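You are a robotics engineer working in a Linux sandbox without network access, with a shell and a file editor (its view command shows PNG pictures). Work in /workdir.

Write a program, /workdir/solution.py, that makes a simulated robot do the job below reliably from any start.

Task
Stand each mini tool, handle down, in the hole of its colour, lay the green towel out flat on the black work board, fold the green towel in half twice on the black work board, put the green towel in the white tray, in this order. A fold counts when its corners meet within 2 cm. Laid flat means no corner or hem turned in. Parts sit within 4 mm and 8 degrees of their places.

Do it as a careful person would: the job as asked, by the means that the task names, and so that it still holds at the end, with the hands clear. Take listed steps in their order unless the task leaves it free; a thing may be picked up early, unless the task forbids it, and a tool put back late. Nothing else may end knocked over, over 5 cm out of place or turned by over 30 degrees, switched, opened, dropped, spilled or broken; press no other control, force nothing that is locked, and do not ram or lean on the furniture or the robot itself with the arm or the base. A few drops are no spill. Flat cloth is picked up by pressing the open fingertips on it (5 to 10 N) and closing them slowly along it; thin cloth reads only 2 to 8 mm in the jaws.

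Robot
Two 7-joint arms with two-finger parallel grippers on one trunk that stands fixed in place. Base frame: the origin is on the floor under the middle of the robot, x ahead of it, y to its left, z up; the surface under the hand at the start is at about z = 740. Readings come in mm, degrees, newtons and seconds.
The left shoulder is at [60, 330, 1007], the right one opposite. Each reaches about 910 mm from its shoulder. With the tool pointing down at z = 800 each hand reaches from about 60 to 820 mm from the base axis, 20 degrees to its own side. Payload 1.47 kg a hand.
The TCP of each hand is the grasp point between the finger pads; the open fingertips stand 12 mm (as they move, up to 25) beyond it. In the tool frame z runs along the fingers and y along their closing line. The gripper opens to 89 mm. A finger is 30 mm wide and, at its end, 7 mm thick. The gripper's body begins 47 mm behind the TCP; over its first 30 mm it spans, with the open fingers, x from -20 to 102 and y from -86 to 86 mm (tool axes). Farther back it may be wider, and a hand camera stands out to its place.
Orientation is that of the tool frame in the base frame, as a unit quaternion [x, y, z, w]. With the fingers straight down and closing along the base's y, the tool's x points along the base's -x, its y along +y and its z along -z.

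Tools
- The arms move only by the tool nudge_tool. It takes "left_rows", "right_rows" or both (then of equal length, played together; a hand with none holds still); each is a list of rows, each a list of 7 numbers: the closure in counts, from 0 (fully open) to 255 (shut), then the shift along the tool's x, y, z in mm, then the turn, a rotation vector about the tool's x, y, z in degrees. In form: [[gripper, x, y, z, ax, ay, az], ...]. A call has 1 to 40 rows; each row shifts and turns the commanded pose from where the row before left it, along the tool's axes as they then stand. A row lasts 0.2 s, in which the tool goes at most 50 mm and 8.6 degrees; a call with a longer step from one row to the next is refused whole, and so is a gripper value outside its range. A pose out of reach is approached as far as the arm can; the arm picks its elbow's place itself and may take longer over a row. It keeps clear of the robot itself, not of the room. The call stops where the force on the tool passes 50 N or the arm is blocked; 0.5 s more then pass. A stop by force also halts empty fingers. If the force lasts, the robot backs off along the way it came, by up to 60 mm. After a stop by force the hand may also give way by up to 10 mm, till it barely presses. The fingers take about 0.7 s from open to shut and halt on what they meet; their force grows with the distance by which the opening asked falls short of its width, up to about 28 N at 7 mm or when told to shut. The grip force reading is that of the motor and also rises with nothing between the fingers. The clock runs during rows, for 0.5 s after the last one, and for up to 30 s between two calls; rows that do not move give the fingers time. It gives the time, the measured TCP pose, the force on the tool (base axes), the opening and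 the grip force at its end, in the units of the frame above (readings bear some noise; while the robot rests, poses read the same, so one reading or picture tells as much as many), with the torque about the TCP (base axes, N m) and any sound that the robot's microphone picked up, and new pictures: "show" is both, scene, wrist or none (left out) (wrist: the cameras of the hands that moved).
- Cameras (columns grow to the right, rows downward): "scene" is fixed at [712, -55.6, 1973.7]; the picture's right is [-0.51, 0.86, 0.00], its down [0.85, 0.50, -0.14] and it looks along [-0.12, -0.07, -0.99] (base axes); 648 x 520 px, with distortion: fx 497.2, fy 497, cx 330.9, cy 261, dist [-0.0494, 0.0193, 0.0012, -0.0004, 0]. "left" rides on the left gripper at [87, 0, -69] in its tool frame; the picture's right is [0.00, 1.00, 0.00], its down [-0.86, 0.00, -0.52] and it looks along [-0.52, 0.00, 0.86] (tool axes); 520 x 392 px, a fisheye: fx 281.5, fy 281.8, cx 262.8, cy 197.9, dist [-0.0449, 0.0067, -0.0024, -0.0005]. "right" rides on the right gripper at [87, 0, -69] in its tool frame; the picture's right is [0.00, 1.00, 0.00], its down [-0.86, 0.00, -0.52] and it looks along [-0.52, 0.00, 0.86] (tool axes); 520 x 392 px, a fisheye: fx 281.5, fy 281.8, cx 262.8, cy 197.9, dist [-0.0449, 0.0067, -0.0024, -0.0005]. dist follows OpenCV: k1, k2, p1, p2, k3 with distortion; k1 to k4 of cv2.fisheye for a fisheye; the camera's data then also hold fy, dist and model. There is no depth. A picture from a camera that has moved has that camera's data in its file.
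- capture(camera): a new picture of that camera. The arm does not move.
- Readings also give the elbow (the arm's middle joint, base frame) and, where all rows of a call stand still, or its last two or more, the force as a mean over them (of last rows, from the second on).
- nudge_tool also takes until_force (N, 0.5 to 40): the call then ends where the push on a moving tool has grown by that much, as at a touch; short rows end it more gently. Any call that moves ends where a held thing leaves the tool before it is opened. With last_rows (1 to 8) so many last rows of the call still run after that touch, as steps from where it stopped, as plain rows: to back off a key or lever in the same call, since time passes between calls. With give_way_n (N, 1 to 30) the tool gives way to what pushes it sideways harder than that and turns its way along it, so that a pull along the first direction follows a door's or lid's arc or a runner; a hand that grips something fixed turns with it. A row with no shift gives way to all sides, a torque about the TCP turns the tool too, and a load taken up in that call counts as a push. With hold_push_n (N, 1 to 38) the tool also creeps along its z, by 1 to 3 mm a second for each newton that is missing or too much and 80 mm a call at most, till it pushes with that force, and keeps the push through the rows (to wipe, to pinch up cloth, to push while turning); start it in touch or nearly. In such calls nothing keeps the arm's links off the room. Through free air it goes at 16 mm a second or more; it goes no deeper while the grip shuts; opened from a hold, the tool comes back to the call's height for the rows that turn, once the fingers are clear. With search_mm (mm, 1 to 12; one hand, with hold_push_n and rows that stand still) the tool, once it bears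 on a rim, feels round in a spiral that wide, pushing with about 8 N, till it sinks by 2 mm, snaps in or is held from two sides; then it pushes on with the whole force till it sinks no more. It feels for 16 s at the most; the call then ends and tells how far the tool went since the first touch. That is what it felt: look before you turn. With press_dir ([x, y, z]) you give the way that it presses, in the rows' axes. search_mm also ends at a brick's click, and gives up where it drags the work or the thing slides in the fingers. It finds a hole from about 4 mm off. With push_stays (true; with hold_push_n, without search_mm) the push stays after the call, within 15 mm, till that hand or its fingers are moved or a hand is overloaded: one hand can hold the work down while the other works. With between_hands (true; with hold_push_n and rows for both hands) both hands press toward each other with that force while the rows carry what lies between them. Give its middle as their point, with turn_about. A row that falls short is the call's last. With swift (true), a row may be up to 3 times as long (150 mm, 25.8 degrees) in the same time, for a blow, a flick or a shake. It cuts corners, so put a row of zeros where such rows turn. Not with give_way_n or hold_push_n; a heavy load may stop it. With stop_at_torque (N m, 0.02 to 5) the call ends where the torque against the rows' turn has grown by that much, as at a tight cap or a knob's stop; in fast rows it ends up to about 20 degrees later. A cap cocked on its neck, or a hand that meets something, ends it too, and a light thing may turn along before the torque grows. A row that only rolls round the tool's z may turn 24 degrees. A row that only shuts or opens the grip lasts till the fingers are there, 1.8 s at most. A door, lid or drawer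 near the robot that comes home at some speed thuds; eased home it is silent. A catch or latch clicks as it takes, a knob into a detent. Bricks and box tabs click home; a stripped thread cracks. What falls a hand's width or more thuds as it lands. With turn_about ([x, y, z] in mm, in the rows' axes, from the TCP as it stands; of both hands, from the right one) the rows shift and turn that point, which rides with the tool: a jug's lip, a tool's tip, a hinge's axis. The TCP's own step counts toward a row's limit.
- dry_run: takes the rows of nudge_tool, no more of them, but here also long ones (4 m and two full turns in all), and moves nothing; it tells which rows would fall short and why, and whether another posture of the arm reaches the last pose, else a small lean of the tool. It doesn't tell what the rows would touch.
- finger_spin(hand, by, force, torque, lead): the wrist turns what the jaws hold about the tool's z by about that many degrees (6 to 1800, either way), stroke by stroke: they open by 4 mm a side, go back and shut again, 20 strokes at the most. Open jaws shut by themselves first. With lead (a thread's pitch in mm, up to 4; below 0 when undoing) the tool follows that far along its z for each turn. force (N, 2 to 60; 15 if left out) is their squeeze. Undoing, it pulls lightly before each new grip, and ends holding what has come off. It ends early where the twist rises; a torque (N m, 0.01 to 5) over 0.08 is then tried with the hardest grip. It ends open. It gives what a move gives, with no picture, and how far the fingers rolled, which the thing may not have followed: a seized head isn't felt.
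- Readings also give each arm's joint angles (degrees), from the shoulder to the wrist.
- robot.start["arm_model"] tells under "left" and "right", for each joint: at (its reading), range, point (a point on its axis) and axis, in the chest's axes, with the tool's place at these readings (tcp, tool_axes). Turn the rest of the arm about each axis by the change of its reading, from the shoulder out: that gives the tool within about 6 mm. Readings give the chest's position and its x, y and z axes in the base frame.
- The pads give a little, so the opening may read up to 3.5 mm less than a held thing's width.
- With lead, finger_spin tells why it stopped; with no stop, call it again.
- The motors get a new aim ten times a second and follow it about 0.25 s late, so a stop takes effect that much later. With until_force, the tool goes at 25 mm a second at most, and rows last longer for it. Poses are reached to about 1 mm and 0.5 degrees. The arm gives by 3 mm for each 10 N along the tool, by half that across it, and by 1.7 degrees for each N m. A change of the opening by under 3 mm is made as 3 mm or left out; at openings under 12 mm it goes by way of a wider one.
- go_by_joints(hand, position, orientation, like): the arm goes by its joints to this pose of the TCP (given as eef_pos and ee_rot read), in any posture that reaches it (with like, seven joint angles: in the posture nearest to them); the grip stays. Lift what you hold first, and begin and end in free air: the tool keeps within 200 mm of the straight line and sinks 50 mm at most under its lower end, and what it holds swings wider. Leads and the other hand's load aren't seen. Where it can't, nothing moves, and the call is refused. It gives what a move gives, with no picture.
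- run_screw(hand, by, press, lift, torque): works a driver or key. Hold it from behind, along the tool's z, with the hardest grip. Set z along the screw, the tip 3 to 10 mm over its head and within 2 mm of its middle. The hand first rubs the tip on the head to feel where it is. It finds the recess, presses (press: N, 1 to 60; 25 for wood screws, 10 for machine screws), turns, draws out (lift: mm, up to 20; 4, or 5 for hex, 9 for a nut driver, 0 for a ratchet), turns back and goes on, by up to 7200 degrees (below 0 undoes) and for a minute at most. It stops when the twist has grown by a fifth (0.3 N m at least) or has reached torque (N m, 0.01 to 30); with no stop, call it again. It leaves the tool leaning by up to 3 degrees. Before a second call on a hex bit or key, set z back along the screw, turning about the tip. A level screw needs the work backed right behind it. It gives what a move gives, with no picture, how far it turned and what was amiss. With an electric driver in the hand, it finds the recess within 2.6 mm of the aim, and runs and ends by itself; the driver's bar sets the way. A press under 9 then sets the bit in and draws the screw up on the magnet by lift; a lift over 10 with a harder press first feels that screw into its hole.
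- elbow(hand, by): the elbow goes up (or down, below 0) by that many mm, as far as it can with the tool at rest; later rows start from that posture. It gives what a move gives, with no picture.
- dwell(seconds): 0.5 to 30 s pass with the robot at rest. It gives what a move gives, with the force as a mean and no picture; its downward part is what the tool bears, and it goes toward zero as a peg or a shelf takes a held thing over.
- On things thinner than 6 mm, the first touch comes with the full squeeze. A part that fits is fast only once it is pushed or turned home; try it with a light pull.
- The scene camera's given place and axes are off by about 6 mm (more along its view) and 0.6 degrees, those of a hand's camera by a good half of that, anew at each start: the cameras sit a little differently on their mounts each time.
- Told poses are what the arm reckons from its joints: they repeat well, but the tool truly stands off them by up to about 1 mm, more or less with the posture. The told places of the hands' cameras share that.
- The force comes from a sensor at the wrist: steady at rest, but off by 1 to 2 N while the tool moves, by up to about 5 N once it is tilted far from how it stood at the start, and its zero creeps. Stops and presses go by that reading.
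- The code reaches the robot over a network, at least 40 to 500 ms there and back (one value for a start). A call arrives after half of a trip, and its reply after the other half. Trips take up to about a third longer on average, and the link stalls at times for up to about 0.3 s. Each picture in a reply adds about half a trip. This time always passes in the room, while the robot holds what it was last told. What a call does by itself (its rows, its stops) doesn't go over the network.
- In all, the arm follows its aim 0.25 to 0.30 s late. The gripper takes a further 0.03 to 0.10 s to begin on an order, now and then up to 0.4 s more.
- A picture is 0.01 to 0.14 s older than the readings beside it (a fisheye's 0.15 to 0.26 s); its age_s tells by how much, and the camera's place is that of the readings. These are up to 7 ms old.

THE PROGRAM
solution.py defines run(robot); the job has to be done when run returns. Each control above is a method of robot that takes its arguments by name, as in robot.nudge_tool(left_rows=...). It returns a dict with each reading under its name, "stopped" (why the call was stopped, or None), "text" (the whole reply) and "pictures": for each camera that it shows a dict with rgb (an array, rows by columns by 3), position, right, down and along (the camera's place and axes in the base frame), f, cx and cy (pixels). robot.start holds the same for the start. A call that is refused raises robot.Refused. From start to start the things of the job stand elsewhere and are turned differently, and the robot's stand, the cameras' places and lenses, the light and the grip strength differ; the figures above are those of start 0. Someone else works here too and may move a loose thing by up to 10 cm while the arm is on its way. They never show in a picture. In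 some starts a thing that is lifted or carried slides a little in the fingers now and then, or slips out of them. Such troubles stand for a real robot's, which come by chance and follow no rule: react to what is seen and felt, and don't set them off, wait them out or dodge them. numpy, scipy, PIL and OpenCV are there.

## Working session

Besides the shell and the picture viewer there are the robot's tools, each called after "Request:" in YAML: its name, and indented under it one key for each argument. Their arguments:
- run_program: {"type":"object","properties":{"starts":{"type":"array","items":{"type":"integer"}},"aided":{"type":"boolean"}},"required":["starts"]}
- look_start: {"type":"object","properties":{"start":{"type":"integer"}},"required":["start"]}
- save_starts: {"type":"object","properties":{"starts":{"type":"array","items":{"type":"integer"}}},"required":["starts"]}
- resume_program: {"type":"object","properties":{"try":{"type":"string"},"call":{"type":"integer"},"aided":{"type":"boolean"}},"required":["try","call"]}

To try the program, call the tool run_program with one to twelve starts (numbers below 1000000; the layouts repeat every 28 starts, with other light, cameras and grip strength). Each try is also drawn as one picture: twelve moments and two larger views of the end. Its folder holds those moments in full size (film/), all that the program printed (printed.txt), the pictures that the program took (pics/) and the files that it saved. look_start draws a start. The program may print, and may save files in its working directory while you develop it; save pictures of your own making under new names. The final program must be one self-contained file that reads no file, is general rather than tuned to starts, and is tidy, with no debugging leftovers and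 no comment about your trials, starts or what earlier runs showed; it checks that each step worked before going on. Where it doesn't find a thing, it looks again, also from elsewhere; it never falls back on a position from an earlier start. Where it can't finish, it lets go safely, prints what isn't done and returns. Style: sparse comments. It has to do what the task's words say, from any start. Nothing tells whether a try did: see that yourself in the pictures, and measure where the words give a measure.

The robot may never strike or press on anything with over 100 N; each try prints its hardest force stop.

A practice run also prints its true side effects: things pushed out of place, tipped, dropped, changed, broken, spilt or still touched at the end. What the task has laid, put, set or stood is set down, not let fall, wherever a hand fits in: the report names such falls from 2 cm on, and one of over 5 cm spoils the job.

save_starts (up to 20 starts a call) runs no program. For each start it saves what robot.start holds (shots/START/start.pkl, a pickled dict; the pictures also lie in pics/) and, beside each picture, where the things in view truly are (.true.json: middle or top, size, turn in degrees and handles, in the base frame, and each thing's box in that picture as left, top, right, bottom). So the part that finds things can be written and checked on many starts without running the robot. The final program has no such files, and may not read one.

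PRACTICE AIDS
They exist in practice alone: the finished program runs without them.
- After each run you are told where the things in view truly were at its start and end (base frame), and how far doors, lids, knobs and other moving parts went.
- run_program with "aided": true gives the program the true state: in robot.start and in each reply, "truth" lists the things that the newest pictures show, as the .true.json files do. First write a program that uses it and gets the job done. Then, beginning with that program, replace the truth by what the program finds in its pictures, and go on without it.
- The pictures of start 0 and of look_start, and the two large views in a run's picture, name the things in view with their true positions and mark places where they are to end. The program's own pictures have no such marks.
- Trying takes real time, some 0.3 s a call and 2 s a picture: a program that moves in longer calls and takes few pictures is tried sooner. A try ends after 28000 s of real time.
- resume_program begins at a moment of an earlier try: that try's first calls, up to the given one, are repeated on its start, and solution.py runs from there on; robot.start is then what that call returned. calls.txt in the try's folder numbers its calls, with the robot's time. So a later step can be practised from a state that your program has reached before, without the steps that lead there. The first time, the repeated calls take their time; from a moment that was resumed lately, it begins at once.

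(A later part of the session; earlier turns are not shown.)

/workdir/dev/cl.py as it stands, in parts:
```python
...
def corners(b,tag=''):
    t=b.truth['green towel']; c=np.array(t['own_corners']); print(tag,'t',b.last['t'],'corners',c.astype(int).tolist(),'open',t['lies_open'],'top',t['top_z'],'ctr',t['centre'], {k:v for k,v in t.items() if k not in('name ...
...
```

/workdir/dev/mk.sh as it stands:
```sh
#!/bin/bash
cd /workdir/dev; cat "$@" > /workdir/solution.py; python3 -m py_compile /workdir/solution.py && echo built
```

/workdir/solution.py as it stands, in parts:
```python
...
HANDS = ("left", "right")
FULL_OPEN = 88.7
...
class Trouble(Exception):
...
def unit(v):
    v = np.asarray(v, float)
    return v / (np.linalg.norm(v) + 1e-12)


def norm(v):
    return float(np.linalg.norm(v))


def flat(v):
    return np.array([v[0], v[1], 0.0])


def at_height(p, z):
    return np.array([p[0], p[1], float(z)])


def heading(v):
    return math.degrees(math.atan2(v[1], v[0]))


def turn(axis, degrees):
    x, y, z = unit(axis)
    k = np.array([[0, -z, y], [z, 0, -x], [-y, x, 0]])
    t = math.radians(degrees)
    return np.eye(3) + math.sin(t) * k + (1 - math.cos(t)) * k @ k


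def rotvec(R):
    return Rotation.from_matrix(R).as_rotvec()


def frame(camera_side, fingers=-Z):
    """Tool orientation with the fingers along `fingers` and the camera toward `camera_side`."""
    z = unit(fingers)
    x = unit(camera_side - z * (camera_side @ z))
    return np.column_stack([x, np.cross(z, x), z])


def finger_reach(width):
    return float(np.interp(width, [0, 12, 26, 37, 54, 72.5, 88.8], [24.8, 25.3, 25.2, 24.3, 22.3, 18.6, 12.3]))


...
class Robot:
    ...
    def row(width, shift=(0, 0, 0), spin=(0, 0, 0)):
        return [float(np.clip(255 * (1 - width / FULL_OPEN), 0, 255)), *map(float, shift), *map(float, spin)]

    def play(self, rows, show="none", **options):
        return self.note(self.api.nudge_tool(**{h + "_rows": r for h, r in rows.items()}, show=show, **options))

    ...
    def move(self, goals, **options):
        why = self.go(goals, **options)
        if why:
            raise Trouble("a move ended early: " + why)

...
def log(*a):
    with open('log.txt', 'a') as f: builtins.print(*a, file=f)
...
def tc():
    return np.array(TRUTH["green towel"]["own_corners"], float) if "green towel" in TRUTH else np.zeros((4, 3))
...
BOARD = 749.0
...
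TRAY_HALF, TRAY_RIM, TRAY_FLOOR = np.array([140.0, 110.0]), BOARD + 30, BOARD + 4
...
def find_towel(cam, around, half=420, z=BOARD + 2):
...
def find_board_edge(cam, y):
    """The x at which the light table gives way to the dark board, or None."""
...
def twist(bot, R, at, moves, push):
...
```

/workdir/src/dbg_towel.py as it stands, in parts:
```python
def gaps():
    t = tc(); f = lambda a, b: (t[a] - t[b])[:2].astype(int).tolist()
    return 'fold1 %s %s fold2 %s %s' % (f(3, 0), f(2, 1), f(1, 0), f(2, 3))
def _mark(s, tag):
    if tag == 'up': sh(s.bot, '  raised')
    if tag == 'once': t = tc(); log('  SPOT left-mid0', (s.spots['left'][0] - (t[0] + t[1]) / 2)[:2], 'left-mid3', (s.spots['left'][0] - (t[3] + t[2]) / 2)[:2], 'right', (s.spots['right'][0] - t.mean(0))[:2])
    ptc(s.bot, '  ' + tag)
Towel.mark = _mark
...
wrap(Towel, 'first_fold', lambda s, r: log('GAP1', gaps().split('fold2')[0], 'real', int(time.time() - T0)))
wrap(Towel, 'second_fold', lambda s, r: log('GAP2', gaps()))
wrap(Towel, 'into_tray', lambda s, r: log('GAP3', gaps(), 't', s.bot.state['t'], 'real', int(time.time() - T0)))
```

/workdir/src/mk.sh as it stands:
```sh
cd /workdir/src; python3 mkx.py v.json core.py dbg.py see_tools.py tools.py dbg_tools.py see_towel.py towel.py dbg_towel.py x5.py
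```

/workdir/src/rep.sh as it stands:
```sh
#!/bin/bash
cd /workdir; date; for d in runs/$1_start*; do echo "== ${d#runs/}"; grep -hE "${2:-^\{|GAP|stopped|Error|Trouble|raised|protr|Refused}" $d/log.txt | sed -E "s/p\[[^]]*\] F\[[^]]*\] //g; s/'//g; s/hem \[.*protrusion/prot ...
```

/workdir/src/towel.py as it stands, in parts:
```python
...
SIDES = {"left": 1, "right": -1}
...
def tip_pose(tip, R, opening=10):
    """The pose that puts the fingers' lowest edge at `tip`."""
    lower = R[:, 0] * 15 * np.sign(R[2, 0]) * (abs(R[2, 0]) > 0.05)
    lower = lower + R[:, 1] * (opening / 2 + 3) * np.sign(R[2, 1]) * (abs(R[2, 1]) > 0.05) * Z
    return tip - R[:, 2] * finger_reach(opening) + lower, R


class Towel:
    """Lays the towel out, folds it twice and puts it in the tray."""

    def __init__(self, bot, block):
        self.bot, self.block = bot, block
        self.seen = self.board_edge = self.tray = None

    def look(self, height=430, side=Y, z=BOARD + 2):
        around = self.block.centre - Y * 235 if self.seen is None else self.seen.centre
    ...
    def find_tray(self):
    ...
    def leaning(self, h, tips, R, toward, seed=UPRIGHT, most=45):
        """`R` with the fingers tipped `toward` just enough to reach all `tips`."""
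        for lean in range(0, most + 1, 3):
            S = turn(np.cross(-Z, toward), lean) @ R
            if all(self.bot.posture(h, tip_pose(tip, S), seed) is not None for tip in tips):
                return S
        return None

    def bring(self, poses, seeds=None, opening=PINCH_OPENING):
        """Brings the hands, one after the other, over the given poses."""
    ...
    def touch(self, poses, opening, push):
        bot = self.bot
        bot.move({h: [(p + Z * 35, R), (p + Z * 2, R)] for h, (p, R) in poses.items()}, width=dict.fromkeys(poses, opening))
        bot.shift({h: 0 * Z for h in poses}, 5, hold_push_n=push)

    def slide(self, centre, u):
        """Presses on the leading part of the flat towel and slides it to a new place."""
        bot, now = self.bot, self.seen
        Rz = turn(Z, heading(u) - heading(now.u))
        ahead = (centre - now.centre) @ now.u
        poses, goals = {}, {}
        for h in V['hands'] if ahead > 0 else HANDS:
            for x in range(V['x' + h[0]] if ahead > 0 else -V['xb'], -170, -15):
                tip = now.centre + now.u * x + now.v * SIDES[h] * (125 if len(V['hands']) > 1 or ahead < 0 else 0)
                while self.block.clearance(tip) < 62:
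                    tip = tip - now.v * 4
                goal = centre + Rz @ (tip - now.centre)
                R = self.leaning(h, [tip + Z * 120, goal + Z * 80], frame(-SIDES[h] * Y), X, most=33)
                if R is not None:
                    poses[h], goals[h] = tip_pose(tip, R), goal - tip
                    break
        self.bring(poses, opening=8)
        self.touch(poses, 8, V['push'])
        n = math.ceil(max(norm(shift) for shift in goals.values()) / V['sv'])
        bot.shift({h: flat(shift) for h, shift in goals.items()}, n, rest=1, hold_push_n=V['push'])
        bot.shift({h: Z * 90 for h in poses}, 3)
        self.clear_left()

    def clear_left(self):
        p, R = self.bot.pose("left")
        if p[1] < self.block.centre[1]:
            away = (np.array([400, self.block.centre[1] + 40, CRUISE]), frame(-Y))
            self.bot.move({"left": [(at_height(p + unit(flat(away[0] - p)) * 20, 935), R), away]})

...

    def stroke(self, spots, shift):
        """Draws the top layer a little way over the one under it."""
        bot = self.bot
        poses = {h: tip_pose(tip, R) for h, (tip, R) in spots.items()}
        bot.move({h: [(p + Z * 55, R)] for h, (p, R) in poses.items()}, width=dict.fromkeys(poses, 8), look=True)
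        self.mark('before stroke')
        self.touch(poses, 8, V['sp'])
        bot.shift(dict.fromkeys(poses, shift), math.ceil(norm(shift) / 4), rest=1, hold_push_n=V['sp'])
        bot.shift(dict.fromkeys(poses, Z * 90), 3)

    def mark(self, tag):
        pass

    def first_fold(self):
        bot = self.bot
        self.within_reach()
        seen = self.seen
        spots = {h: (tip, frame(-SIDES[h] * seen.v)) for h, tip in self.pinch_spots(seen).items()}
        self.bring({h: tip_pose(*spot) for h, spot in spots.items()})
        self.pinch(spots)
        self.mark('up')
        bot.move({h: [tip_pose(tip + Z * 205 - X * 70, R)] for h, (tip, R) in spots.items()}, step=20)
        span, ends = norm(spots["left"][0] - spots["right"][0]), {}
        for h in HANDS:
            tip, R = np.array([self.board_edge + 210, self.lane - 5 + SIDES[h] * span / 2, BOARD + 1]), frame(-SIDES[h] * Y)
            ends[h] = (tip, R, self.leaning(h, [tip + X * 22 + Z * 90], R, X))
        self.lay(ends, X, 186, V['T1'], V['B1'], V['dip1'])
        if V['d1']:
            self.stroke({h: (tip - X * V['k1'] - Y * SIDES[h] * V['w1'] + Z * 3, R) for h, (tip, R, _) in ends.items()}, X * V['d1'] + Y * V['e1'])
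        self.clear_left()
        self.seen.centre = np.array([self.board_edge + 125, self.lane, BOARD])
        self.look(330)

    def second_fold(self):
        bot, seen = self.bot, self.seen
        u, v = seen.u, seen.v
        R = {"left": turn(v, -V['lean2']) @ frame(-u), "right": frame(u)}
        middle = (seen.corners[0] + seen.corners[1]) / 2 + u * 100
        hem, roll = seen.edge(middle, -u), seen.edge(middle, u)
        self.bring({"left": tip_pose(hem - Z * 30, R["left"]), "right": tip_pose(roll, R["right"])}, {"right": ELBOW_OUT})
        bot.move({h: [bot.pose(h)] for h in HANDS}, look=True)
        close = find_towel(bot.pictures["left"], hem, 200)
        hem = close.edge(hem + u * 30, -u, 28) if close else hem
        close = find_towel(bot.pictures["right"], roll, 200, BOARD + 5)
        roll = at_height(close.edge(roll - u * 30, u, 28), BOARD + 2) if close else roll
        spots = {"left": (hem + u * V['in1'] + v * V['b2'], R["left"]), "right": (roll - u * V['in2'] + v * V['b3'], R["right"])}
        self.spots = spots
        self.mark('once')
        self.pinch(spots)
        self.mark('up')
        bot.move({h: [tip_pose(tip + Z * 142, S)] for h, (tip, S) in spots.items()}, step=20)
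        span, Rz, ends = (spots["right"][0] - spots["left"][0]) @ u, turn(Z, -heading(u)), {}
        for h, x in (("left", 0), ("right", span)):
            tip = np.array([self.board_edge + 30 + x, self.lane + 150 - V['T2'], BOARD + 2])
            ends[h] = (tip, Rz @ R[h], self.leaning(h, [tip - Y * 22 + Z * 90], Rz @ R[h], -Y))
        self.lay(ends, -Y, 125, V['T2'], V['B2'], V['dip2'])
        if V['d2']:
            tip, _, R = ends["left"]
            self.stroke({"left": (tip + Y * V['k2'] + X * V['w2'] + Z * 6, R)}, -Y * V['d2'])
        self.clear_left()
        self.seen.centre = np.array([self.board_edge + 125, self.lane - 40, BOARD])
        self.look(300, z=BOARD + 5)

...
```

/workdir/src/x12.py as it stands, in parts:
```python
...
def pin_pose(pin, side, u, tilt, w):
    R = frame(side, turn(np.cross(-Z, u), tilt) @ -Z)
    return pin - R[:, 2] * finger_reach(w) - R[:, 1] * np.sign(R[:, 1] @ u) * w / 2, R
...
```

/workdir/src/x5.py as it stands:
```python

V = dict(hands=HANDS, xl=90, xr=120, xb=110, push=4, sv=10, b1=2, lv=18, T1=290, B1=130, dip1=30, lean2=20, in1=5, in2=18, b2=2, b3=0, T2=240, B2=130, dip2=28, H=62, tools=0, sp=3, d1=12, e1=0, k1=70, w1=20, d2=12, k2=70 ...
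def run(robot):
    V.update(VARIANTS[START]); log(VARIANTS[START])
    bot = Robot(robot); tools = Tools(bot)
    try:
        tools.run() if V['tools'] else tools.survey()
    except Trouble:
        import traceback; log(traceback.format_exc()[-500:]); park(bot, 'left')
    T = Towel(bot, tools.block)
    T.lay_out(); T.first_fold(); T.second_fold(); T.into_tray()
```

```bash
cd /workdir/src; cp towel.py towel_old.py; python3 - <<'E'
s=open('towel.py').read()
a=s.index("    def stroke(self"); b=s.index("    def mark(self")
s=s[:a]+s[b:]
a=s.index("        if V['d1']:"); b=s.index("        self.clear_left()\n        self.seen.centre = np.array([self.board_edge + 125, self.lane, BOARD])")
s=s[:a]+s[b:]
s=s[:s.index("    def second_fold(self)")]
s=s.replace('''class Towel:''','''def pin_pose(pin, side, tilt, opening):
    """The pose that puts the far finger's inner edge on `pin`, the near finger lower by `tilt`."""
    R = frame(side, turn(-Y, tilt) @ -Z)
    return pin - R[:, 2] * finger_reach(opening) - R[:, 1] * np.sign(R[0, 1]) * opening / 2, R


class Towel:''')
s+='''    def twist(self, spot, moves):
        """Presses the right hand's open fingers on the folded towel, then shifts and turns it."""
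        bot, rows = self.bot, []
        R = frame(X if sum(spin for _, spin in moves) > 30 else Y)
        pose = tip_pose(at_height(spot, BOARD + 3), R, FULL_OPEN)
        bot.move({"right": [(pose[0] + Z * 90, R)]}, width={"right": FULL_OPEN})
        self.touch({"right": pose}, FULL_OPEN, 5)
        for shift, spin in moves:
            n = max(2, math.ceil(norm(flat(shift)) / 10), math.ceil(abs(spin) / V['deg']))
            for _ in range(n):
                rows.append(bot.row(FULL_OPEN, R.T @ flat(shift) / n, (0, 0, -spin / n)))
                R = turn(Z, spin / n) @ R
        for first in range(0, len(rows), 39):
            bot.play({"right": rows[first:first + 39] + [bot.row(FULL_OPEN)]}, hold_push_n=5)
        bot.shift({"right": Z * 90}, 3)

    def overhang(self, spin, insets, y):
        """Turns the towel by `spin` and slides its near side just over the board's edge, its left side to `y`.
        Returns the points of that side which lie `insets` from its left end."""
        seen = self.seen
        depth, width = seen.widths.mean(), seen.lengths.mean()
        pivot = np.array([self.board_edge + math.hypot(depth, width) / 2, self.lane, BOARD])
        goal = np.array([self.board_edge + depth / 2 - V['over'], y - width / 2, BOARD])
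        self.twist(seen.centre, [(pivot - seen.centre, 0), (0 * Z, spin - heading(seen.u)), (goal - pivot, 0)])
        seen.centre = goal
        for _ in range(5):
            seen = self.look(300)
            edge = find_board_edge(self.bot.pictures["right"], seen.centre[1]) or self.board_edge
            spots = [seen.edge(seen.corners[0] - seen.v * inset + seen.u * 50, -seen.u, 13) for inset in insets]
            excess = np.array([edge - V['over'] - spot[0] for spot in spots])
            self.mark('overhang %s edge %.1f' % (V['over'] - excess, edge))
            if abs(excess).max() < 2.5:
                self.board_edge = edge
                return spots
            spin = -heading(np.cross(spots[0] - spots[-1], Z) if len(spots) > 1 else seen.u)
            shift = X * (excess.mean() + np.clip(excess.mean(), -2, 2))
            self.twist(np.mean(spots, axis=0) + X * 80, [(shift, spin)])
        raise Trouble("the towel doesn't stay at the board's edge")

    def edge_pinch(self, spots, side, depth, layers):
        """Grips all layers at the overhang: one finger pins them, the other takes their edges from below the board's top."""
        bot, height = self.bot, BOARD + 1.2 * layers
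        pins = {h: at_height(spot + X * depth, height) for h, spot in spots.items()}
        wide, narrow = depth + 11, max(pin[0] for pin in pins.values()) - self.board_edge + 3.5

        def tilt(opening):
            return math.degrees(math.asin((height - BOARD + 7.2) / (opening + 7)))

        poses = {h: pin_pose(pin, side, tilt(wide), wide) for h, pin in pins.items()}
        self.bring(poses, opening=wide)
        self.touch(poses, wide, V['pin'])
        stages = ([(tilt(w), w) for w in np.linspace(wide, narrow, 8)], [(t, narrow) for t in np.linspace(tilt(narrow), V['te'], 7)],
                  [(V['te'], w) for w in np.linspace(narrow, 0, 7)])
        for stage in stages:
            rows = {}
            for h, pin in pins.items():
                poses = [pin_pose(pin, side, *step) for step in stage]
                rows[h] = [bot.row(w, R.T @ (q - p), np.degrees(rotvec(R.T @ S)))
                           for (p, R), (q, S), (_, w) in zip(poses, poses[1:], stage[1:])] + [bot.row(stage[-1][1])] * 2
                bot.asked[h] = stage[-1][1]
            bot.play(rows, hold_push_n=V['pin'])
        bot.shift({h: Z * 30 for h in pins}, 3, rest=3, show="wrist")
        self.mark('up')
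        if min(bot.width(h) for h in pins) < 1:
            raise Trouble("the pinch is empty")

    def second_fold(self):
        bot, R = self.bot, frame(-Y)
        insets = (V['inl'], self.seen.lengths.mean() - V['inr'])
        spots = dict(zip(HANDS, self.overhang(-90, insets, self.block.holes[:, 1].min() - V['gap'])))
        self.edge_pinch(spots, -Y, V['f'], 2)
        tips = {h: at_height(bot.pose(h)[0] - Y * SIDES[h], BOARD) for h in HANDS}
        bot.move({h: [tip_pose(tip + Z * 110, R), tip_pose(at_height(tip, BOARD + V['H']) - X * 15, R)] for h, tip in tips.items()},
                 step=16, look=True)
        far = {}
        for h, tip in tips.items():
            seen = find_towel(bot.pictures[h], tip + X * 170, 100)
            if not seen:
                raise Trouble("the towel's far end is not in sight")
            corner = seen.points[np.argmax(seen.points @ (X + Y * SIDES[h]))]
            far[h] = seen.edge(corner - Y * SIDES[h] * V['in' + h[0]] - X * 30, X, 13)
        self.mark('raised %s' % far)
        v = unit(far["left"] - far["right"])
        u, R = np.cross(v, Z), frame(-v)
        ends = {"left": at_height(far["left"], BOARD) - u * V['f']}
        ends["right"] = ends["left"] - v * norm(tips["left"] - tips["right"])
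        path = ((92, 135), (52, 95), (V['back'], 50), (V['back'] - 28, 22), (V['back'] - 28 - V['drag'], V['zend']))
        leans = {h: self.leaning(h, [end + u * 45 + Z * 50], R, X) for h, end in ends.items()}
        bot.move({h: [tip_pose(end - u * back + Z * up, R if up > 60 else leans[h]) for back, up in path] for h, end in ends.items()},
                 step=14, look=True)
        self.mark('laid')
        bot.shift({h: u * V['adv'] for h in HANDS}, 4, width=V['rel'], rest=2)
        bot.shift({h: Z * 70 - u * 8 for h in HANDS}, 6, rest=3, show="wrist")
        self.clear_left()
        self.seen.centre = (ends["left"] + ends["right"]) / 2 - u * 40
        self.look(300, z=BOARD + 4)

    def into_tray(self):
        bot = self.bot
        spot = self.overhang(90, [V['in3']], self.lane + 40)[0]
        self.find_tray()
        self.edge_pinch({"right": spot}, Y, V['f3'], 4)
        u = self.tray[1]
        v, hang = np.cross(Z, u), self.seen.lengths.mean() - V['f3'] + 12
        end = at_height(self.tray[0], TRAY_FLOOR) - u * (self.seen.lengths.mean() / 2 - V['f3'])
        end = end + v * (self.seen.widths.mean() / 2 - V['in3'])
        R = frame(v)
        S = self.leaning("right", [end + u * (hang + 10) + Z * (hang + 45)], R, u)
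        tip = at_height(bot.pose("right")[0], BOARD)
        path = [(tip + Z * 120 + X * 40, R), (tip + Z * (hang + 45) + X * 150, R), (end + u * (hang + 10) + Z * (hang + 45), S)]
        bot.move({"right": [tip_pose(*step) for step in path]}, step=20, look=True)
        self.mark('over')
        path = [(end + u * (hang * a) + Z * (hang * b + 6), S if b > 0.5 else R) for a, b in ((1.04, 1), (0.75, 0.84), (0.35, 0.45), (0.08, 0.1), (0, 0))]
        bot.move({"right": [tip_pose(*step) for step in path]}, step=14, look=True)
        self.mark('laid')
        bot.shift({"right": -u * 18}, 4, width=36, rest=2)
        bot.shift({"right": Z * 90 + u * 5}, 6)
        self.seen.centre = at_height(self.tray[0], TRAY_FLOOR)
        self.look(330, z=TRAY_FLOOR + 5)
'''
open('towel.py','w').write(s)
s=open('x5.py').read()
s=s[:s.index('lean2=20')]+"deg=6, over=10, pin=7, te=2, inl=18, inr=30, gap=62, f=24, H=185, back=34, drag=25, zend=9, adv=22, rel=40, in3=58, f3=26, tools=0, tray=1)\n"+s[s.index('def run'):]
s=s.replace("T.into_tray()","V['tray'] and T.into_tray()")
open('x5.py','w').write(s)
s=open('dbg_towel.py').read()
s=s.replace("""    if tag == 'once': t = tc(); log('  SPOT left-mid0', (s.spots['left'][0] - (t[0] + t[1]) / 2)[:2], 'left-mid3', (s.spots['left'][0] - (t[3] + t[2]) / 2)[:2], 'right', (s.spots['right'][0] - t.mean(0))[:2])\n""","")
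s=s.replace("""    t = tc(); f = lambda a, b: (t[a] - t[b])[:2].astype(int).tolist()
    return 'fold1 %s %s fold2 %s %s' % (f(3, 0), f(2, 1), f(1, 0), f(2, 3))""","""    t = tc(); f = lambda a, b: (t[a] - t[b])[:2].astype(int).tolist()
    return 'fold1 %s %s fold2 MAX %d rel %s' % (f(3, 0), f(2, 1), max(norm(a - b) for a in t for b in t), (t - t[3])[:3].astype(int).tolist())""")
s=s.replace("log('GAP2', gaps())","log('GAP2', gaps().split('fold2')[1], r'%s %s' % (s.seen.lengths, s.seen.widths))").replace("log('GAP3', gaps(),","log('GAP3', gaps().split('fold2')[1], s.seen.lengths, s.seen.widths,")
open('dbg_towel.py','w').write(s)
E
cat > v.json <<'E'
{"84": {"f":20}, "85": {"f":24}, "86": {"f":30}, "88": {"f":37}, "89": {"f":24}, "90": {"f":20,"te":6}, "96": {"f":24}, "99": {"f":30,"te":6}}
E
sh mk.sh; cat S.json; python3 -c "import ast;ast.parse(open('/workdir/solution.py').read())"
```

```text
built [84, 85, 86, 88, 89, 90, 96, 99]
{"0": 0, "1": 0, "2": 0, "3": -50, "4": 0, "5": 100, "6": 0, "7": 0, "8": 0, "9": 0, "10": 0, "11": 0, "12": -100, "13": 0, "14": -100, "15": -50, "16": -100, "17": 0, "18": 0, "19": -50, "20": 0, "21": 0, "22": 0, "23": 0, "24": 50, "25": 50, "26": -100, "27": 50, "28": 0, "29": 0, "30": 0, "31": -50, "32": 0, "33": 100, "34": 0, "35": 0, "36": 0, "37": 0, "38": 0, "39": 0}
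```

Request:
run_program:
  starts: [84,85,86,88,89,90,96,99]
  aided: true

```text
start 84: the program ran to its end; ended at 263 s after 94 calls; force stops 0; side effects: none; picture: runs/033_start84/film.png
truly, at the start (base frame, mm): mini trowel middle [485.0, 230.0, 756.0], turned 179.0 degrees; mini dibber middle [529.0, 234.0, 756.0], turned 179.0 degrees; mini rake middle [573.0, 232.0, 758.0], turned 179.0 degrees; mini brush middle [617.0, 236.0, 756.0], turned 178.0 degrees; mini spade middle [661.0, 234.0, 756.0], turned 179.0 degrees; mini lifter middle [705.0, 233.0, 756.0], turned 179.0 degrees; mini tamper middle [749.0, 238.0, 756.0], turned 179.0 degrees; mini pick middle [793.0, 232.0, 756.0], turned 180.0 degrees; green towel middle [662.0, -113.0, 750.0], its own corners [[427.0, 11.0, 748.0], [468.0, -287.0, 752.0], [887.0, -232.0, 750.0], [846.0, 65.0, 750.0]], 100% lying open; black work board top [725.0, -135.0, 749.0], turned -90.0 degrees; tray top [625.0, -460.0, 753.0], turned -90.0 degrees; black work board middle [725.0, -135.0, 744.0], turned -90.0 degrees; tool block middle [640.0, 93.0, 769.0], turned 0.0 degrees
truly, at the end (base frame, mm): mini trowel middle [485.0, 230.0, 757.0], turned 178.0 degrees; mini dibber middle [529.0, 234.0, 757.0], turned 177.0 degrees; mini rake middle [573.0, 232.0, 758.0], turned 178.0 degrees; mini brush middle [617.0, 236.0, 757.0], turned 176.0 degrees; mini spade middle [661.0, 234.0, 757.0], turned 178.0 degrees; mini lifter middle [705.0, 233.0, 757.0], turned 178.0 degrees; mini tamper middle [749.0, 238.0, 757.0], turned 177.0 degrees; mini pick middle [793.0, 232.0, 757.0], turned 180.0 degrees; green towel middle [621.0, -458.0, 760.0], its own corners [[518.0, -403.0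, 754.0], [521.0, -378.0, 754.0], [526.0, -382.0, 756.0], [522.0, -418.0, 754.0]], 26% lying open; black work board top [725.0, -135.0, 749.0], turned -90.0 degrees; tray top [625.0, -460.0, 753.0], turned -90.0 degrees; white tray middle [625.0, -460.0, 764.0], turned -90.0 degrees; tool block middle [640.0, 93.0, 769.0], turned 0.0 degrees; planted trough middle [495.0, -810.0, 790.0], turned -90.0 degrees; tube end middle [377.0, -719.0, 755.0], turned 37.0 degrees; tube end middle [333.0, -719.0, 755.0], turned 48.0 degrees
truly, parts that move: light switch rocker turns from -7 (shut) to 7 (open) degrees: 7 at the start, 7 to 7 on the way, 7 at the end

start 85: the program ran to its end; ended at 270 s after 95 calls; force stops 0; side effects: none; picture: runs/033_start85/film.png
truly, at the start (base frame, mm): mini trowel middle [485.0, 230.0, 756.0], turned 179.0 degrees; mini dibber middle [529.0, 234.0, 756.0], turned 179.0 degrees; mini rake middle [573.0, 232.0, 758.0], turned 179.0 degrees; mini brush middle [617.0, 236.0, 756.0], turned 178.0 degrees; mini spade middle [661.0, 234.0, 756.0], turned 179.0 degrees; mini lifter middle [705.0, 233.0, 756.0], turned 179.0 degrees; mini tamper middle [749.0, 238.0, 756.0], turned 179.0 degrees; mini pick middle [793.0, 232.0, 756.0], turned 180.0 degrees; green towel middle [725.0, -178.0, 750.0], its own corners [[512.0, -18.0, 750.0], [506.0, -318.0, 752.0], [929.0, -331.0, 750.0], [934.0, -31.0, 750.0]], 100% lying open; black work board top [725.0, -135.0, 749.0], turned -90.0 degrees; tray top [625.0, -460.0, 753.0], turned -90.0 degrees; black work board middle [725.0, -135.0, 744.0], turned -90.0 degrees; tool block middle [640.0, 93.0, 769.0], turned 0.0 degrees; white tray middle [625.0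, -460.0, 764.0], turned -90.0 degrees
truly, at the end (base frame, mm): mini trowel middle [485.0, 230.0, 757.0], turned 178.0 degrees; mini dibber middle [529.0, 234.0, 757.0], turned 178.0 degrees; mini rake middle [573.0, 232.0, 758.0], turned 178.0 degrees; mini brush middle [617.0, 236.0, 757.0], turned 176.0 degrees; mini spade middle [661.0, 234.0, 757.0], turned 178.0 degrees; mini lifter middle [705.0, 233.0, 757.0], turned 179.0 degrees; mini tamper middle [749.0, 238.0, 757.0], turned 178.0 degrees; mini pick middle [793.0, 232.0, 757.0], turned 180.0 degrees; green towel middle [626.0, -473.0, 763.0], its own corners [[530.0, -401.0, 754.0], [526.0, -382.0, 754.0], [531.0, -390.0, 758.0], [644.0, -469.0, 762.0]], 29% lying open; black work board top [725.0, -135.0, 749.0], turned -90.0 degrees; tray top [625.0, -460.0, 753.0], turned -90.0 degrees; white tray middle [625.0, -460.0, 764.0], turned -90.0 degrees; tool block middle [640.0, 93.0, 769.0], turned 0.0 degrees; planted trough middle [495.0, -810.0, 790.0], turned -90.0 degrees; tube end middle [377.0, -719.0, 755.0], turned 37.0 degrees; tube end middle [333.0, -719.0, 755.0], turned 48.0 degrees

start 86: the program ran to its end; ended at 258 s after 95 calls; force stops 0; side effects: none; picture: runs/033_start86/film.png
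truly, at the start (base frame, mm): mini trowel middle [485.0, 230.0, 756.0], turned 179.0 degrees; mini dibber middle [529.0, 234.0, 756.0], turned 179.0 degrees; mini rake middle [573.0, 232.0, 758.0], turned 179.0 degrees; mini brush middle [617.0, 236.0, 756.0], turned 178.0 degrees; mini spade middle [661.0, 234.0, 756.0], turned 179.0 degrees; mini lifter middle [705.0, 233.0, 756.0], turned 179.0 degrees; mini tamper middle [749.0, 238.0, 756.0], turned 179.0 degrees; mini pick middle [793.0, 232.0, 756.0], turned 180.0 degrees; green towel middle [699.0, -161.0, 750.0], its own corners [[466.0, -32.0, 750.0], [502.0, -329.0, 752.0], [922.0, -284.0, 750.0], [886.0, 14.0, 750.0]], 100% lying open; black work board top [725.0, -135.0, 749.0], turned -90.0 degrees; tray top [625.0, -460.0, 753.0], turned -90.0 degrees; tool block middle [640.0, 93.0, 769.0], turned 0.0 degrees
truly, at the end (base frame, mm): mini trowel middle [485.0, 230.0, 756.0], turned 179.0 degrees; mini dibber middle [529.0, 234.0, 756.0], turned 179.0 degrees; mini rake middle [573.0, 232.0, 758.0], turned 179.0 degrees; mini brush middle [617.0, 236.0, 756.0], turned 178.0 degrees; mini spade middle [661.0, 234.0, 756.0], turned 179.0 degrees; mini lifter middle [705.0, 233.0, 756.0], turned 179.0 degrees; mini tamper middle [749.0, 238.0, 756.0], turned 179.0 degrees; mini pick middle [793.0, 232.0, 756.0], turned 180.0 degrees; green towel middle [622.0, -456.0, 759.0], its own corners [[526.0, -386.0, 754.0], [509.0, -387.0, 754.0], [526.0, -398.0, 757.0], [560.0, -428.0, 754.0]], 27% lying open; black work board top [725.0, -135.0, 749.0], turned -90.0 degrees; tray top [625.0, -460.0, 753.0], turned -90.0 degrees; white tray middle [625.0, -460.0, 764.0], turned -90.0 degrees; tool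 block middle [640.0, 93.0, 769.0], turned 0.0 degrees; planted trough middle [495.0, -810.0, 790.0], turned -90.0 degrees; tube end middle [333.0, -719.0, 755.0], turned 48.0 degrees
truly, parts that move: light switch rocker turns from -7 (shut) to 7 (open) degrees: 7 at the start, 7 to 7 on the way, 7 at the end

start 88: the program ran to its end; ended at 237 s after 95 calls; force stops 0; side effects: none; picture: runs/033_start88/film.png
truly, at the start (base frame, mm): mini trowel middle [485.0, 230.0, 756.0], turned 179.0 degrees; mini dibber middle [529.0, 234.0, 756.0], turned 179.0 degrees; mini rake middle [573.0, 232.0, 758.0], turned 179.0 degrees; mini brush middle [617.0, 236.0, 756.0], turned 178.0 degrees; mini spade middle [661.0, 234.0, 756.0], turned 179.0 degrees; mini lifter middle [705.0, 233.0, 756.0], turned 179.0 degrees; mini tamper middle [749.0, 238.0, 756.0], turned 179.0 degrees; mini pick middle [793.0, 232.0, 756.0], turned 180.0 degrees; green towel middle [628.0, -124.0, 749.0], its own corners [[402.0, 14.0, 741.0], [425.0, -285.0, 743.0], [846.0, -256.0, 750.0], [822.0, 44.0, 750.0]], 100% lying open; black work board top [725.0, -135.0, 749.0], turned -90.0 degrees; tray top [625.0, -460.0, 753.0], turned -90.0 degrees; black work board middle [725.0, -135.0, 744.0], turned -90.0 degrees; tool block middle [640.0, 93.0, 769.0], turned 0.0 degrees; white tray middle [625.0, -460.0, 764.0], turned -90.0 degrees
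truly, at the end (base frame, mm): mini trowel middle [485.0, 230.0, 756.0], turned 179.0 degrees; mini dibber middle [529.0, 234.0, 756.0], turned 179.0 degrees; mini rake middle [573.0, 232.0, 758.0], turned 179.0 degrees; mini brush middle [617.0, 236.0, 756.0], turned 178.0 degrees; mini spade middle [661.0, 234.0, 756.0], turned 179.0 degrees; mini lifter middle [705.0, 233.0, 756.0], turned 179.0 degrees; mini tamper middle [749.0, 238.0, 756.0], turned 179.0 degrees; mini pick middle [793.0, 232.0, 756.0], turned 180.0 degrees; green towel middle [622.0, -464.0, 757.0], its own corners [[521.0, -384.0, 756.0], [530.0, -383.0, 757.0], [537.0, -393.0, 760.0], [526.0, -387.0, 754.0]], 27% lying open; black work board top [725.0, -135.0, 749.0], turned -90.0 degrees; tray top [625.0, -460.0, 753.0], turned -90.0 degrees; white tray middle [625.0, -460.0, 764.0], turned -90.0 degrees; tool block middle [640.0, 93.0, 769.0], turned 0.0 degrees; planted trough middle [495.0, -810.0, 790.0], turned -90.0 degrees; tube end middle [377.0, -719.0, 755.0], turned 37.0 degrees; tube end middle [333.0, -719.0, 755.0], turned 48.0 degrees
truly, parts that move: light switch rocker turns from -7 (shut) to 7 (open) degrees: 7 at the start, 7 to 7 on the way, 7 at the end

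start 89: the program ran to its end; ended at 243 s after 95 calls; force stops 0; side effects: none; picture: runs/033_start89/film.png
truly, at the start (base frame, mm): mini trowel middle [485.0, 330.0, 756.0], turned 179.0 degrees; mini dibber middle [529.0, 334.0, 756.0], turned 179.0 degrees; mini rake middle [573.0, 332.0, 758.0], turned 179.0 degrees; mini brush middle [617.0, 336.0, 756.0], turned 178.0 degrees; mini spade middle [661.0, 334.0, 756.0], turned 179.0 degrees; mini lifter middle [705.0, 333.0, 756.0], turned 179.0 degrees; mini tamper middle [749.0, 338.0, 756.0], turned 179.0 degrees; mini pick middle [793.0, 332.0, 756.0], turned 180.0 degrees; green towel middle [641.0, -12.0, 750.0], its own corners [[419.0, 132.0, 741.0], [433.0, -167.0, 751.0], [855.0, -149.0, 750.0], [839.0, 150.0, 750.0]], 100% lying open; black work board top [725.0, -35.0, 749.0], turned -90.0 degrees; tray top [625.0, -360.0, 753.0], turned -90.0 degrees; black work board middle [725.0, -35.0, 744.0], turned -90.0 degrees; tool block middle [640.0, 193.0, 769.0], turned 0.0 degrees; white tray middle [625.0, -360.0, 764.0], turned -90.0 degrees
truly, at the end (base frame, mm): mini trowel middle [485.0, 330.0, 756.0], turned 179.0 degrees; mini dibber middle [529.0, 334.0, 756.0], turned 179.0 degrees; mini rake middle [573.0, 332.0, 758.0], turned 179.0 degrees; mini brush middle [617.0, 336.0, 756.0], turned 178.0 degrees; mini spade middle [661.0, 334.0, 756.0], turned 179.0 degrees; mini lifter middle [705.0, 333.0, 756.0], turned 179.0 degrees; mini tamper middle [749.0, 338.0, 756.0], turned 179.0 degrees; mini pick middle [793.0, 332.0, 756.0], turned 180.0 degrees; green towel middle [616.0, -363.0, 761.0], its own corners [[521.0, -302.0, 754.0], [521.0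, -279.0, 754.0], [531.0, -286.0, 757.0], [541.0, -330.0, 754.0]], 27% lying open; black work board top [725.0, -35.0, 749.0], turned -90.0 degrees; tray top [625.0, -360.0, 753.0], turned -90.0 degrees; white tray middle [625.0, -360.0, 764.0], turned -90.0 degrees; tool block middle [640.0, 193.0, 769.0], turned 0.0 degrees; planted trough middle [495.0, -710.0, 790.0], turned -90.0 degrees; tube end middle [377.0, -619.0, 755.0], turned 37.0 degrees; tube end middle [333.0, -619.0, 755.0], turned 48.0 degrees
truly, parts that move: light switch rocker turns from -7 (shut) to 7 (open) degrees: 7 at the start, 7 to 7 on the way, 7 at the end

start 90: the program ran to its end; ended at 258 s after 89 calls; force stops 1, the hardest at 53 N; side effects: none; picture: runs/033_start90/film.png
truly, at the start (base frame, mm): mini trowel middle [485.0, 230.0, 756.0], turned 179.0 degrees; mini dibber middle [529.0, 234.0, 756.0], turned 179.0 degrees; mini rake middle [573.0, 232.0, 758.0], turned 179.0 degrees; mini brush middle [617.0, 236.0, 756.0], turned 178.0 degrees; mini spade middle [661.0, 234.0, 756.0], turned 179.0 degrees; mini lifter middle [705.0, 233.0, 756.0], turned 179.0 degrees; mini tamper middle [749.0, 238.0, 756.0], turned 179.0 degrees; mini pick middle [793.0, 232.0, 756.0], turned 180.0 degrees; green towel middle [669.0, -176.0, 750.0], its own corners [[460.0, -11.0, 750.0], [447.0, -311.0, 752.0], [869.0, -333.0, 750.0], [882.0, -33.0, 750.0]], 100% lying open; black work board top [725.0, -135.0, 749.0], turned -90.0 degrees; tray top [625.0, -460.0, 753.0], turned -90.0 degrees
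truly, at the end (base frame, mm): mini trowel middle [485.0, 230.0, 756.0], turned 179.0 degrees; mini dibber middle [529.0, 234.0, 756.0], turned 179.0 degrees; mini rake middle [573.0, 232.0, 758.0], turned 179.0 degrees; mini brush middle [617.0, 236.0, 756.0], turned 178.0 degrees; mini spade middle [661.0, 234.0, 756.0], turned 179.0 degrees; mini lifter middle [705.0, 233.0, 756.0], turned 179.0 degrees; mini tamper middle [749.0, 238.0, 756.0], turned 179.0 degrees; mini pick middle [793.0, 232.0, 756.0], turned 180.0 degrees; green towel middle [668.0, -397.0, 772.0], its own corners [[615.0, -302.0, 750.0], [618.0, -286.0, 752.0], [540.0, -390.0, 754.0], [644.0, -394.0, 766.0]], 28% lying open; black work board top [725.0, -135.0, 749.0], turned -90.0 degrees; tray top [625.0, -460.0, 753.0], turned -90.0 degrees; white tray middle [625.0, -460.0, 764.0], turned -90.0 degrees; tool block middle [640.0, 93.0, 769.0], turned 0.0 degrees; black work board middle [725.0, -135.0, 744.0], turned -90.0 degrees

start 96: the program ran to its end; ended at 265 s after 107 calls; force stops 0; side effects: none; picture: runs/033_start96/film.png
truly, at the start (base frame, mm): mini trowel middle [485.0, 130.0, 756.0], turned 179.0 degrees; mini dibber middle [529.0, 134.0, 756.0], turned 179.0 degrees; mini rake middle [573.0, 132.0, 758.0], turned 179.0 degrees; mini brush middle [617.0, 136.0, 756.0], turned 178.0 degrees; mini spade middle [661.0, 134.0, 756.0], turned 179.0 degrees; mini lifter middle [705.0, 133.0, 756.0], turned 179.0 degrees; mini tamper middle [749.0, 138.0, 756.0], turned 179.0 degrees; mini pick middle [793.0, 132.0, 756.0], turned 180.0 degrees; green towel middle [725.0, -255.0, 750.0], its own corners [[531.0, -73.0, 750.0], [492.0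, -370.0, 752.0], [911.0, -429.0, 750.0], [949.0, -132.0, 750.0]], 100% lying open; black work board top [725.0, -235.0, 749.0], turned -90.0 degrees; tray top [625.0, -560.0, 753.0], turned -90.0 degrees
truly, at the end (base frame, mm): mini trowel middle [485.0, 130.0, 756.0], turned 179.0 degrees; mini dibber middle [529.0, 134.0, 756.0], turned 179.0 degrees; mini rake middle [573.0, 132.0, 758.0], turned 179.0 degrees; mini brush middle [617.0, 136.0, 756.0], turned 178.0 degrees; mini spade middle [661.0, 134.0, 756.0], turned 179.0 degrees; mini lifter middle [705.0, 133.0, 756.0], turned 179.0 degrees; mini tamper middle [749.0, 138.0, 756.0], turned 179.0 degrees; mini pick middle [793.0, 132.0, 756.0], turned 180.0 degrees; green towel middle [642.0, -569.0, 765.0], its own corners [[525.0, -513.0, 756.0], [539.0, -511.0, 754.0], [546.0, -487.0, 761.0], [642.0, -553.0, 754.0]], 27% lying open; black work board top [725.0, -235.0, 749.0], turned -90.0 degrees; tray top [625.0, -560.0, 753.0], turned -90.0 degrees; white tray middle [625.0, -560.0, 764.0], turned -90.0 degrees; tool block middle [640.0, -7.0, 769.0], turned 0.0 degrees; planted trough middle [495.0, -910.0, 790.0], turned -90.0 degrees; tube end middle [377.0, -819.0, 755.0], turned 37.0 degrees; tube end middle [333.0, -819.0, 755.0], turned 48.0 degrees

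start 99: the program ran to its end; ended at 253 s after 96 calls; force stops 0; side effects: none; picture: runs/033_start99/film.png
truly, at the start (base frame, mm): mini trowel middle [485.0, 180.0, 756.0], turned 179.0 degrees; mini dibber middle [529.0, 184.0, 756.0], turned 179.0 degrees; mini rake middle [573.0, 182.0, 758.0], turned 179.0 degrees; mini brush middle [617.0, 186.0, 756.0], turned 178.0 degrees; mini spade middle [661.0, 184.0, 756.0], turned 179.0 degrees; mini lifter middle [705.0, 183.0, 756.0], turned 179.0 degrees; mini tamper middle [749.0, 188.0, 756.0], turned 179.0 degrees; mini pick middle [793.0, 182.0, 756.0], turned 180.0 degrees; green towel middle [706.0, -193.0, 750.0], its own corners [[494.0, -31.0, 750.0], [486.0, -331.0, 752.0], [908.0, -348.0, 750.0], [917.0, -47.0, 750.0]], 100% lying open; black work board top [725.0, -185.0, 749.0], turned -90.0 degrees; tray top [625.0, -510.0, 753.0], turned -90.0 degrees; tool block middle [640.0, 43.0, 769.0], turned 0.0 degrees; black work board middle [725.0, -185.0, 744.0], turned -90.0 degrees
truly, at the end (base frame, mm): mini trowel middle [485.0, 180.0, 756.0], turned 179.0 degrees; mini dibber middle [529.0, 184.0, 756.0], turned 179.0 degrees; mini rake middle [573.0, 182.0, 758.0], turned 179.0 degrees; mini brush middle [617.0, 186.0, 756.0], turned 178.0 degrees; mini spade middle [661.0, 184.0, 756.0], turned 179.0 degrees; mini lifter middle [705.0, 183.0, 756.0], turned 179.0 degrees; mini tamper middle [749.0, 188.0, 756.0], turned 179.0 degrees; mini pick middle [793.0, 182.0, 756.0], turned 180.0 degrees; green towel middle [625.0, -506.0, 757.0], its own corners [[522.0, -450.0, 754.0], [525.0, -425.0, 754.0], [528.0, -432.0, 757.0], [540.0, -464.0, 754.0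]], 28% lying open; black work board top [725.0, -185.0, 749.0], turned -90.0 degrees; tray top [625.0, -510.0, 753.0], turned -90.0 degrees; white tray middle [625.0, -510.0, 764.0], turned -90.0 degrees; tool block middle [640.0, 43.0, 769.0], turned 0.0 degrees; planted trough middle [495.0, -860.0, 790.0], turned -90.0 degrees; tube end middle [377.0, -769.0, 755.0], turned 37.0 degrees; tube end middle [333.0, -769.0, 755.0], turned 48.0 degrees
```

```bash
cd /workdir; sh src/rep.sh 033 '^\{|GAP|stopped|Error|Trouble|raised l|Refused|TEXT'
```

```text
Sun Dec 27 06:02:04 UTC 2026
== 033_start84
{f: 20, s: 0}; raised l w2.4 g22 | r w2.4 g21;GAP1 fold1 [8, -3] [4, -4]; raised l w3.2 g3 | r w2.8 g22;GAP2 MAX 25 rel [[3, 8, 1], [24, 8, 0], [19, 4, 4]] [155.9 163.1] [214. 204.2]; raised l w40.5 g0 | r w4.1 g22;GAP3 MAX 40 rel [[-4, 15, 0], [-1, 40, 0], [4, 36, 2]] [203.4 212. ] [135.8 160.2] t 263.1;
== 033_start85
{f: 24, s: 0}; raised l w2.4 g28 | r w2.4 g28;GAP1 fold1 [9, -3] [5, -3]; raised l w2.7 g17 | r w2.7 g28;GAP2 MAX 22 rel [[4, 8, 1], [20, 10, 1], [11, 6, 4]] [155.8 160.1] [215.1 205.2]; raised l w39.6 g0 | r w3.6 g28;GAP3 MAX 146 rel [[-114, 68, -8], [-118, 87, -8], [-113, 79, -4]] [192.6 216.8] [109.4 170. ] t 269.2;
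== 033_start86
{f: 30, s: 0}; raised l w2.3 g28 | r w2.3 g28;GAP1 fold1 [8, -5] [8, -4]; raised l w2.3 g28 | r w2.9 g28;GAP2 MAX 17 rel [[5, 8, 1], [14, 8, 3], [2, -4, 5]] [158.9 141.8] [214.6 203.1]; raised l w40.0 g0 | r w4.8 g17;GAP3 MAX 65 rel [[-34, 42, 0], [-51, 41, 0], [-34, 30, 3]] [202.3 208.8] [146.5 152.1] t 257.5;
== 033_start88
{f: 37, s: 0}; raised l w2.4 g28 | r w2.4 g25;GAP1 fold1 [8, -4] [6, -3]; raised l w2.4 g28 | r w2.9 g28;GAP2 MAX 15 rel [[5, 8, 1], [3, 5, 3], [-6, -1, 6]] [152. 143.] [213. 206.]; raised l w39.7 g0 | r w4.5 g28;GAP3 MAX 18 rel [[-5, 3, 2], [4, 4, 3], [11, -6, 6]] [210.9 208. ] [142.5 143.8] t 236.8;
== 033_start89
{f: 24, s: 100}; raised l w2.4 g28 | r w2.4 g28;GAP1 fold1 [8, -4] [6, -4]; raised l w2.4 g28 | r w2.9 g28;GAP2 MAX 25 rel [[4, 8, 1], [23, 10, 1], [15, 5, 5]] [155.9 161. ] [215. 208.1]; raised l w40.0 g0 | r w4.0 g28;GAP3 MAX 54 rel [[-20, 28, 0], [-20, 51, 0], [-10, 44, 3]] [193.6 212.7] [111.6 166.2] t 243.1;
== 033_start90
{f: 20, te: 6, s: 0}; raised l w2.9 g17 | r w2.4 g20;GAP1 fold1 [6, -3] [2, -2]; stopped: stopped in row 8 (right hand): the force on the tool passed its limit at 53 N (the reading; raised l w3.3 g4 | r w2.0 g20;GAP2 MAX 13 rel [[0, 6, 1], [11, 8, 3], [5, 7, 5]] [154.4 120.1] [219.3 214.9]; raised l w39.6 g0 | r w2.0 g7;GAP3 MAX 130 rel [[-29, 92, -16], [-26, 108, -14], [-104, 4, -12]] [113.5 217. ] [186.1 167.4] t 257.7;
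== 033_start96
{f: 24, s: -100}; raised l w2.0 g25 | r w2.4 g24;GAP1 fold1 [18, -3] [4, -5]; TEXT t 163.9 right hand out of reach, approached as far as the arm can: row 7 (row 7: joint 7 at its end (1 is at the shoulder); short by 0.0 mm and 1.0 degrees); raised l w2.8 g7 | r w2.8 g8;GAP2 MAX 39 rel [[3, 16, 0], [39, 0, 0], [28, -14, 6]] [167.4 158.2] [210.8 203.1]; raised l w39.6 g0 | r w3.2 g28;GAP3 MAX 123 rel [[-117, 40, 2], [-103, 42, 0], [-96, 66, 7]] [194.9 201.7] [ 90.8 163.5] t 264.5;
== 033_start99
{f: 30, te: 6, s: -50}; raised l w2.6 g28 | r w2.6 g25;GAP1 fold1 [8, -4] [6, -4]; raised l w2.6 g28 | r w2.9 g28;GAP2 MAX 24 rel [[1, 9, 1], [23, 8, 0], [18, 2, 5]] [156.8 159.4] [214.4 199.6]; raised l w40.0 g0 | r w3.8 g28;GAP3 MAX 41 rel [[-18, 14, 0], [-15, 39, 0], [-12, 32, 3]] [201.8 212.1] [150.3 161. ] t 252.4;
```

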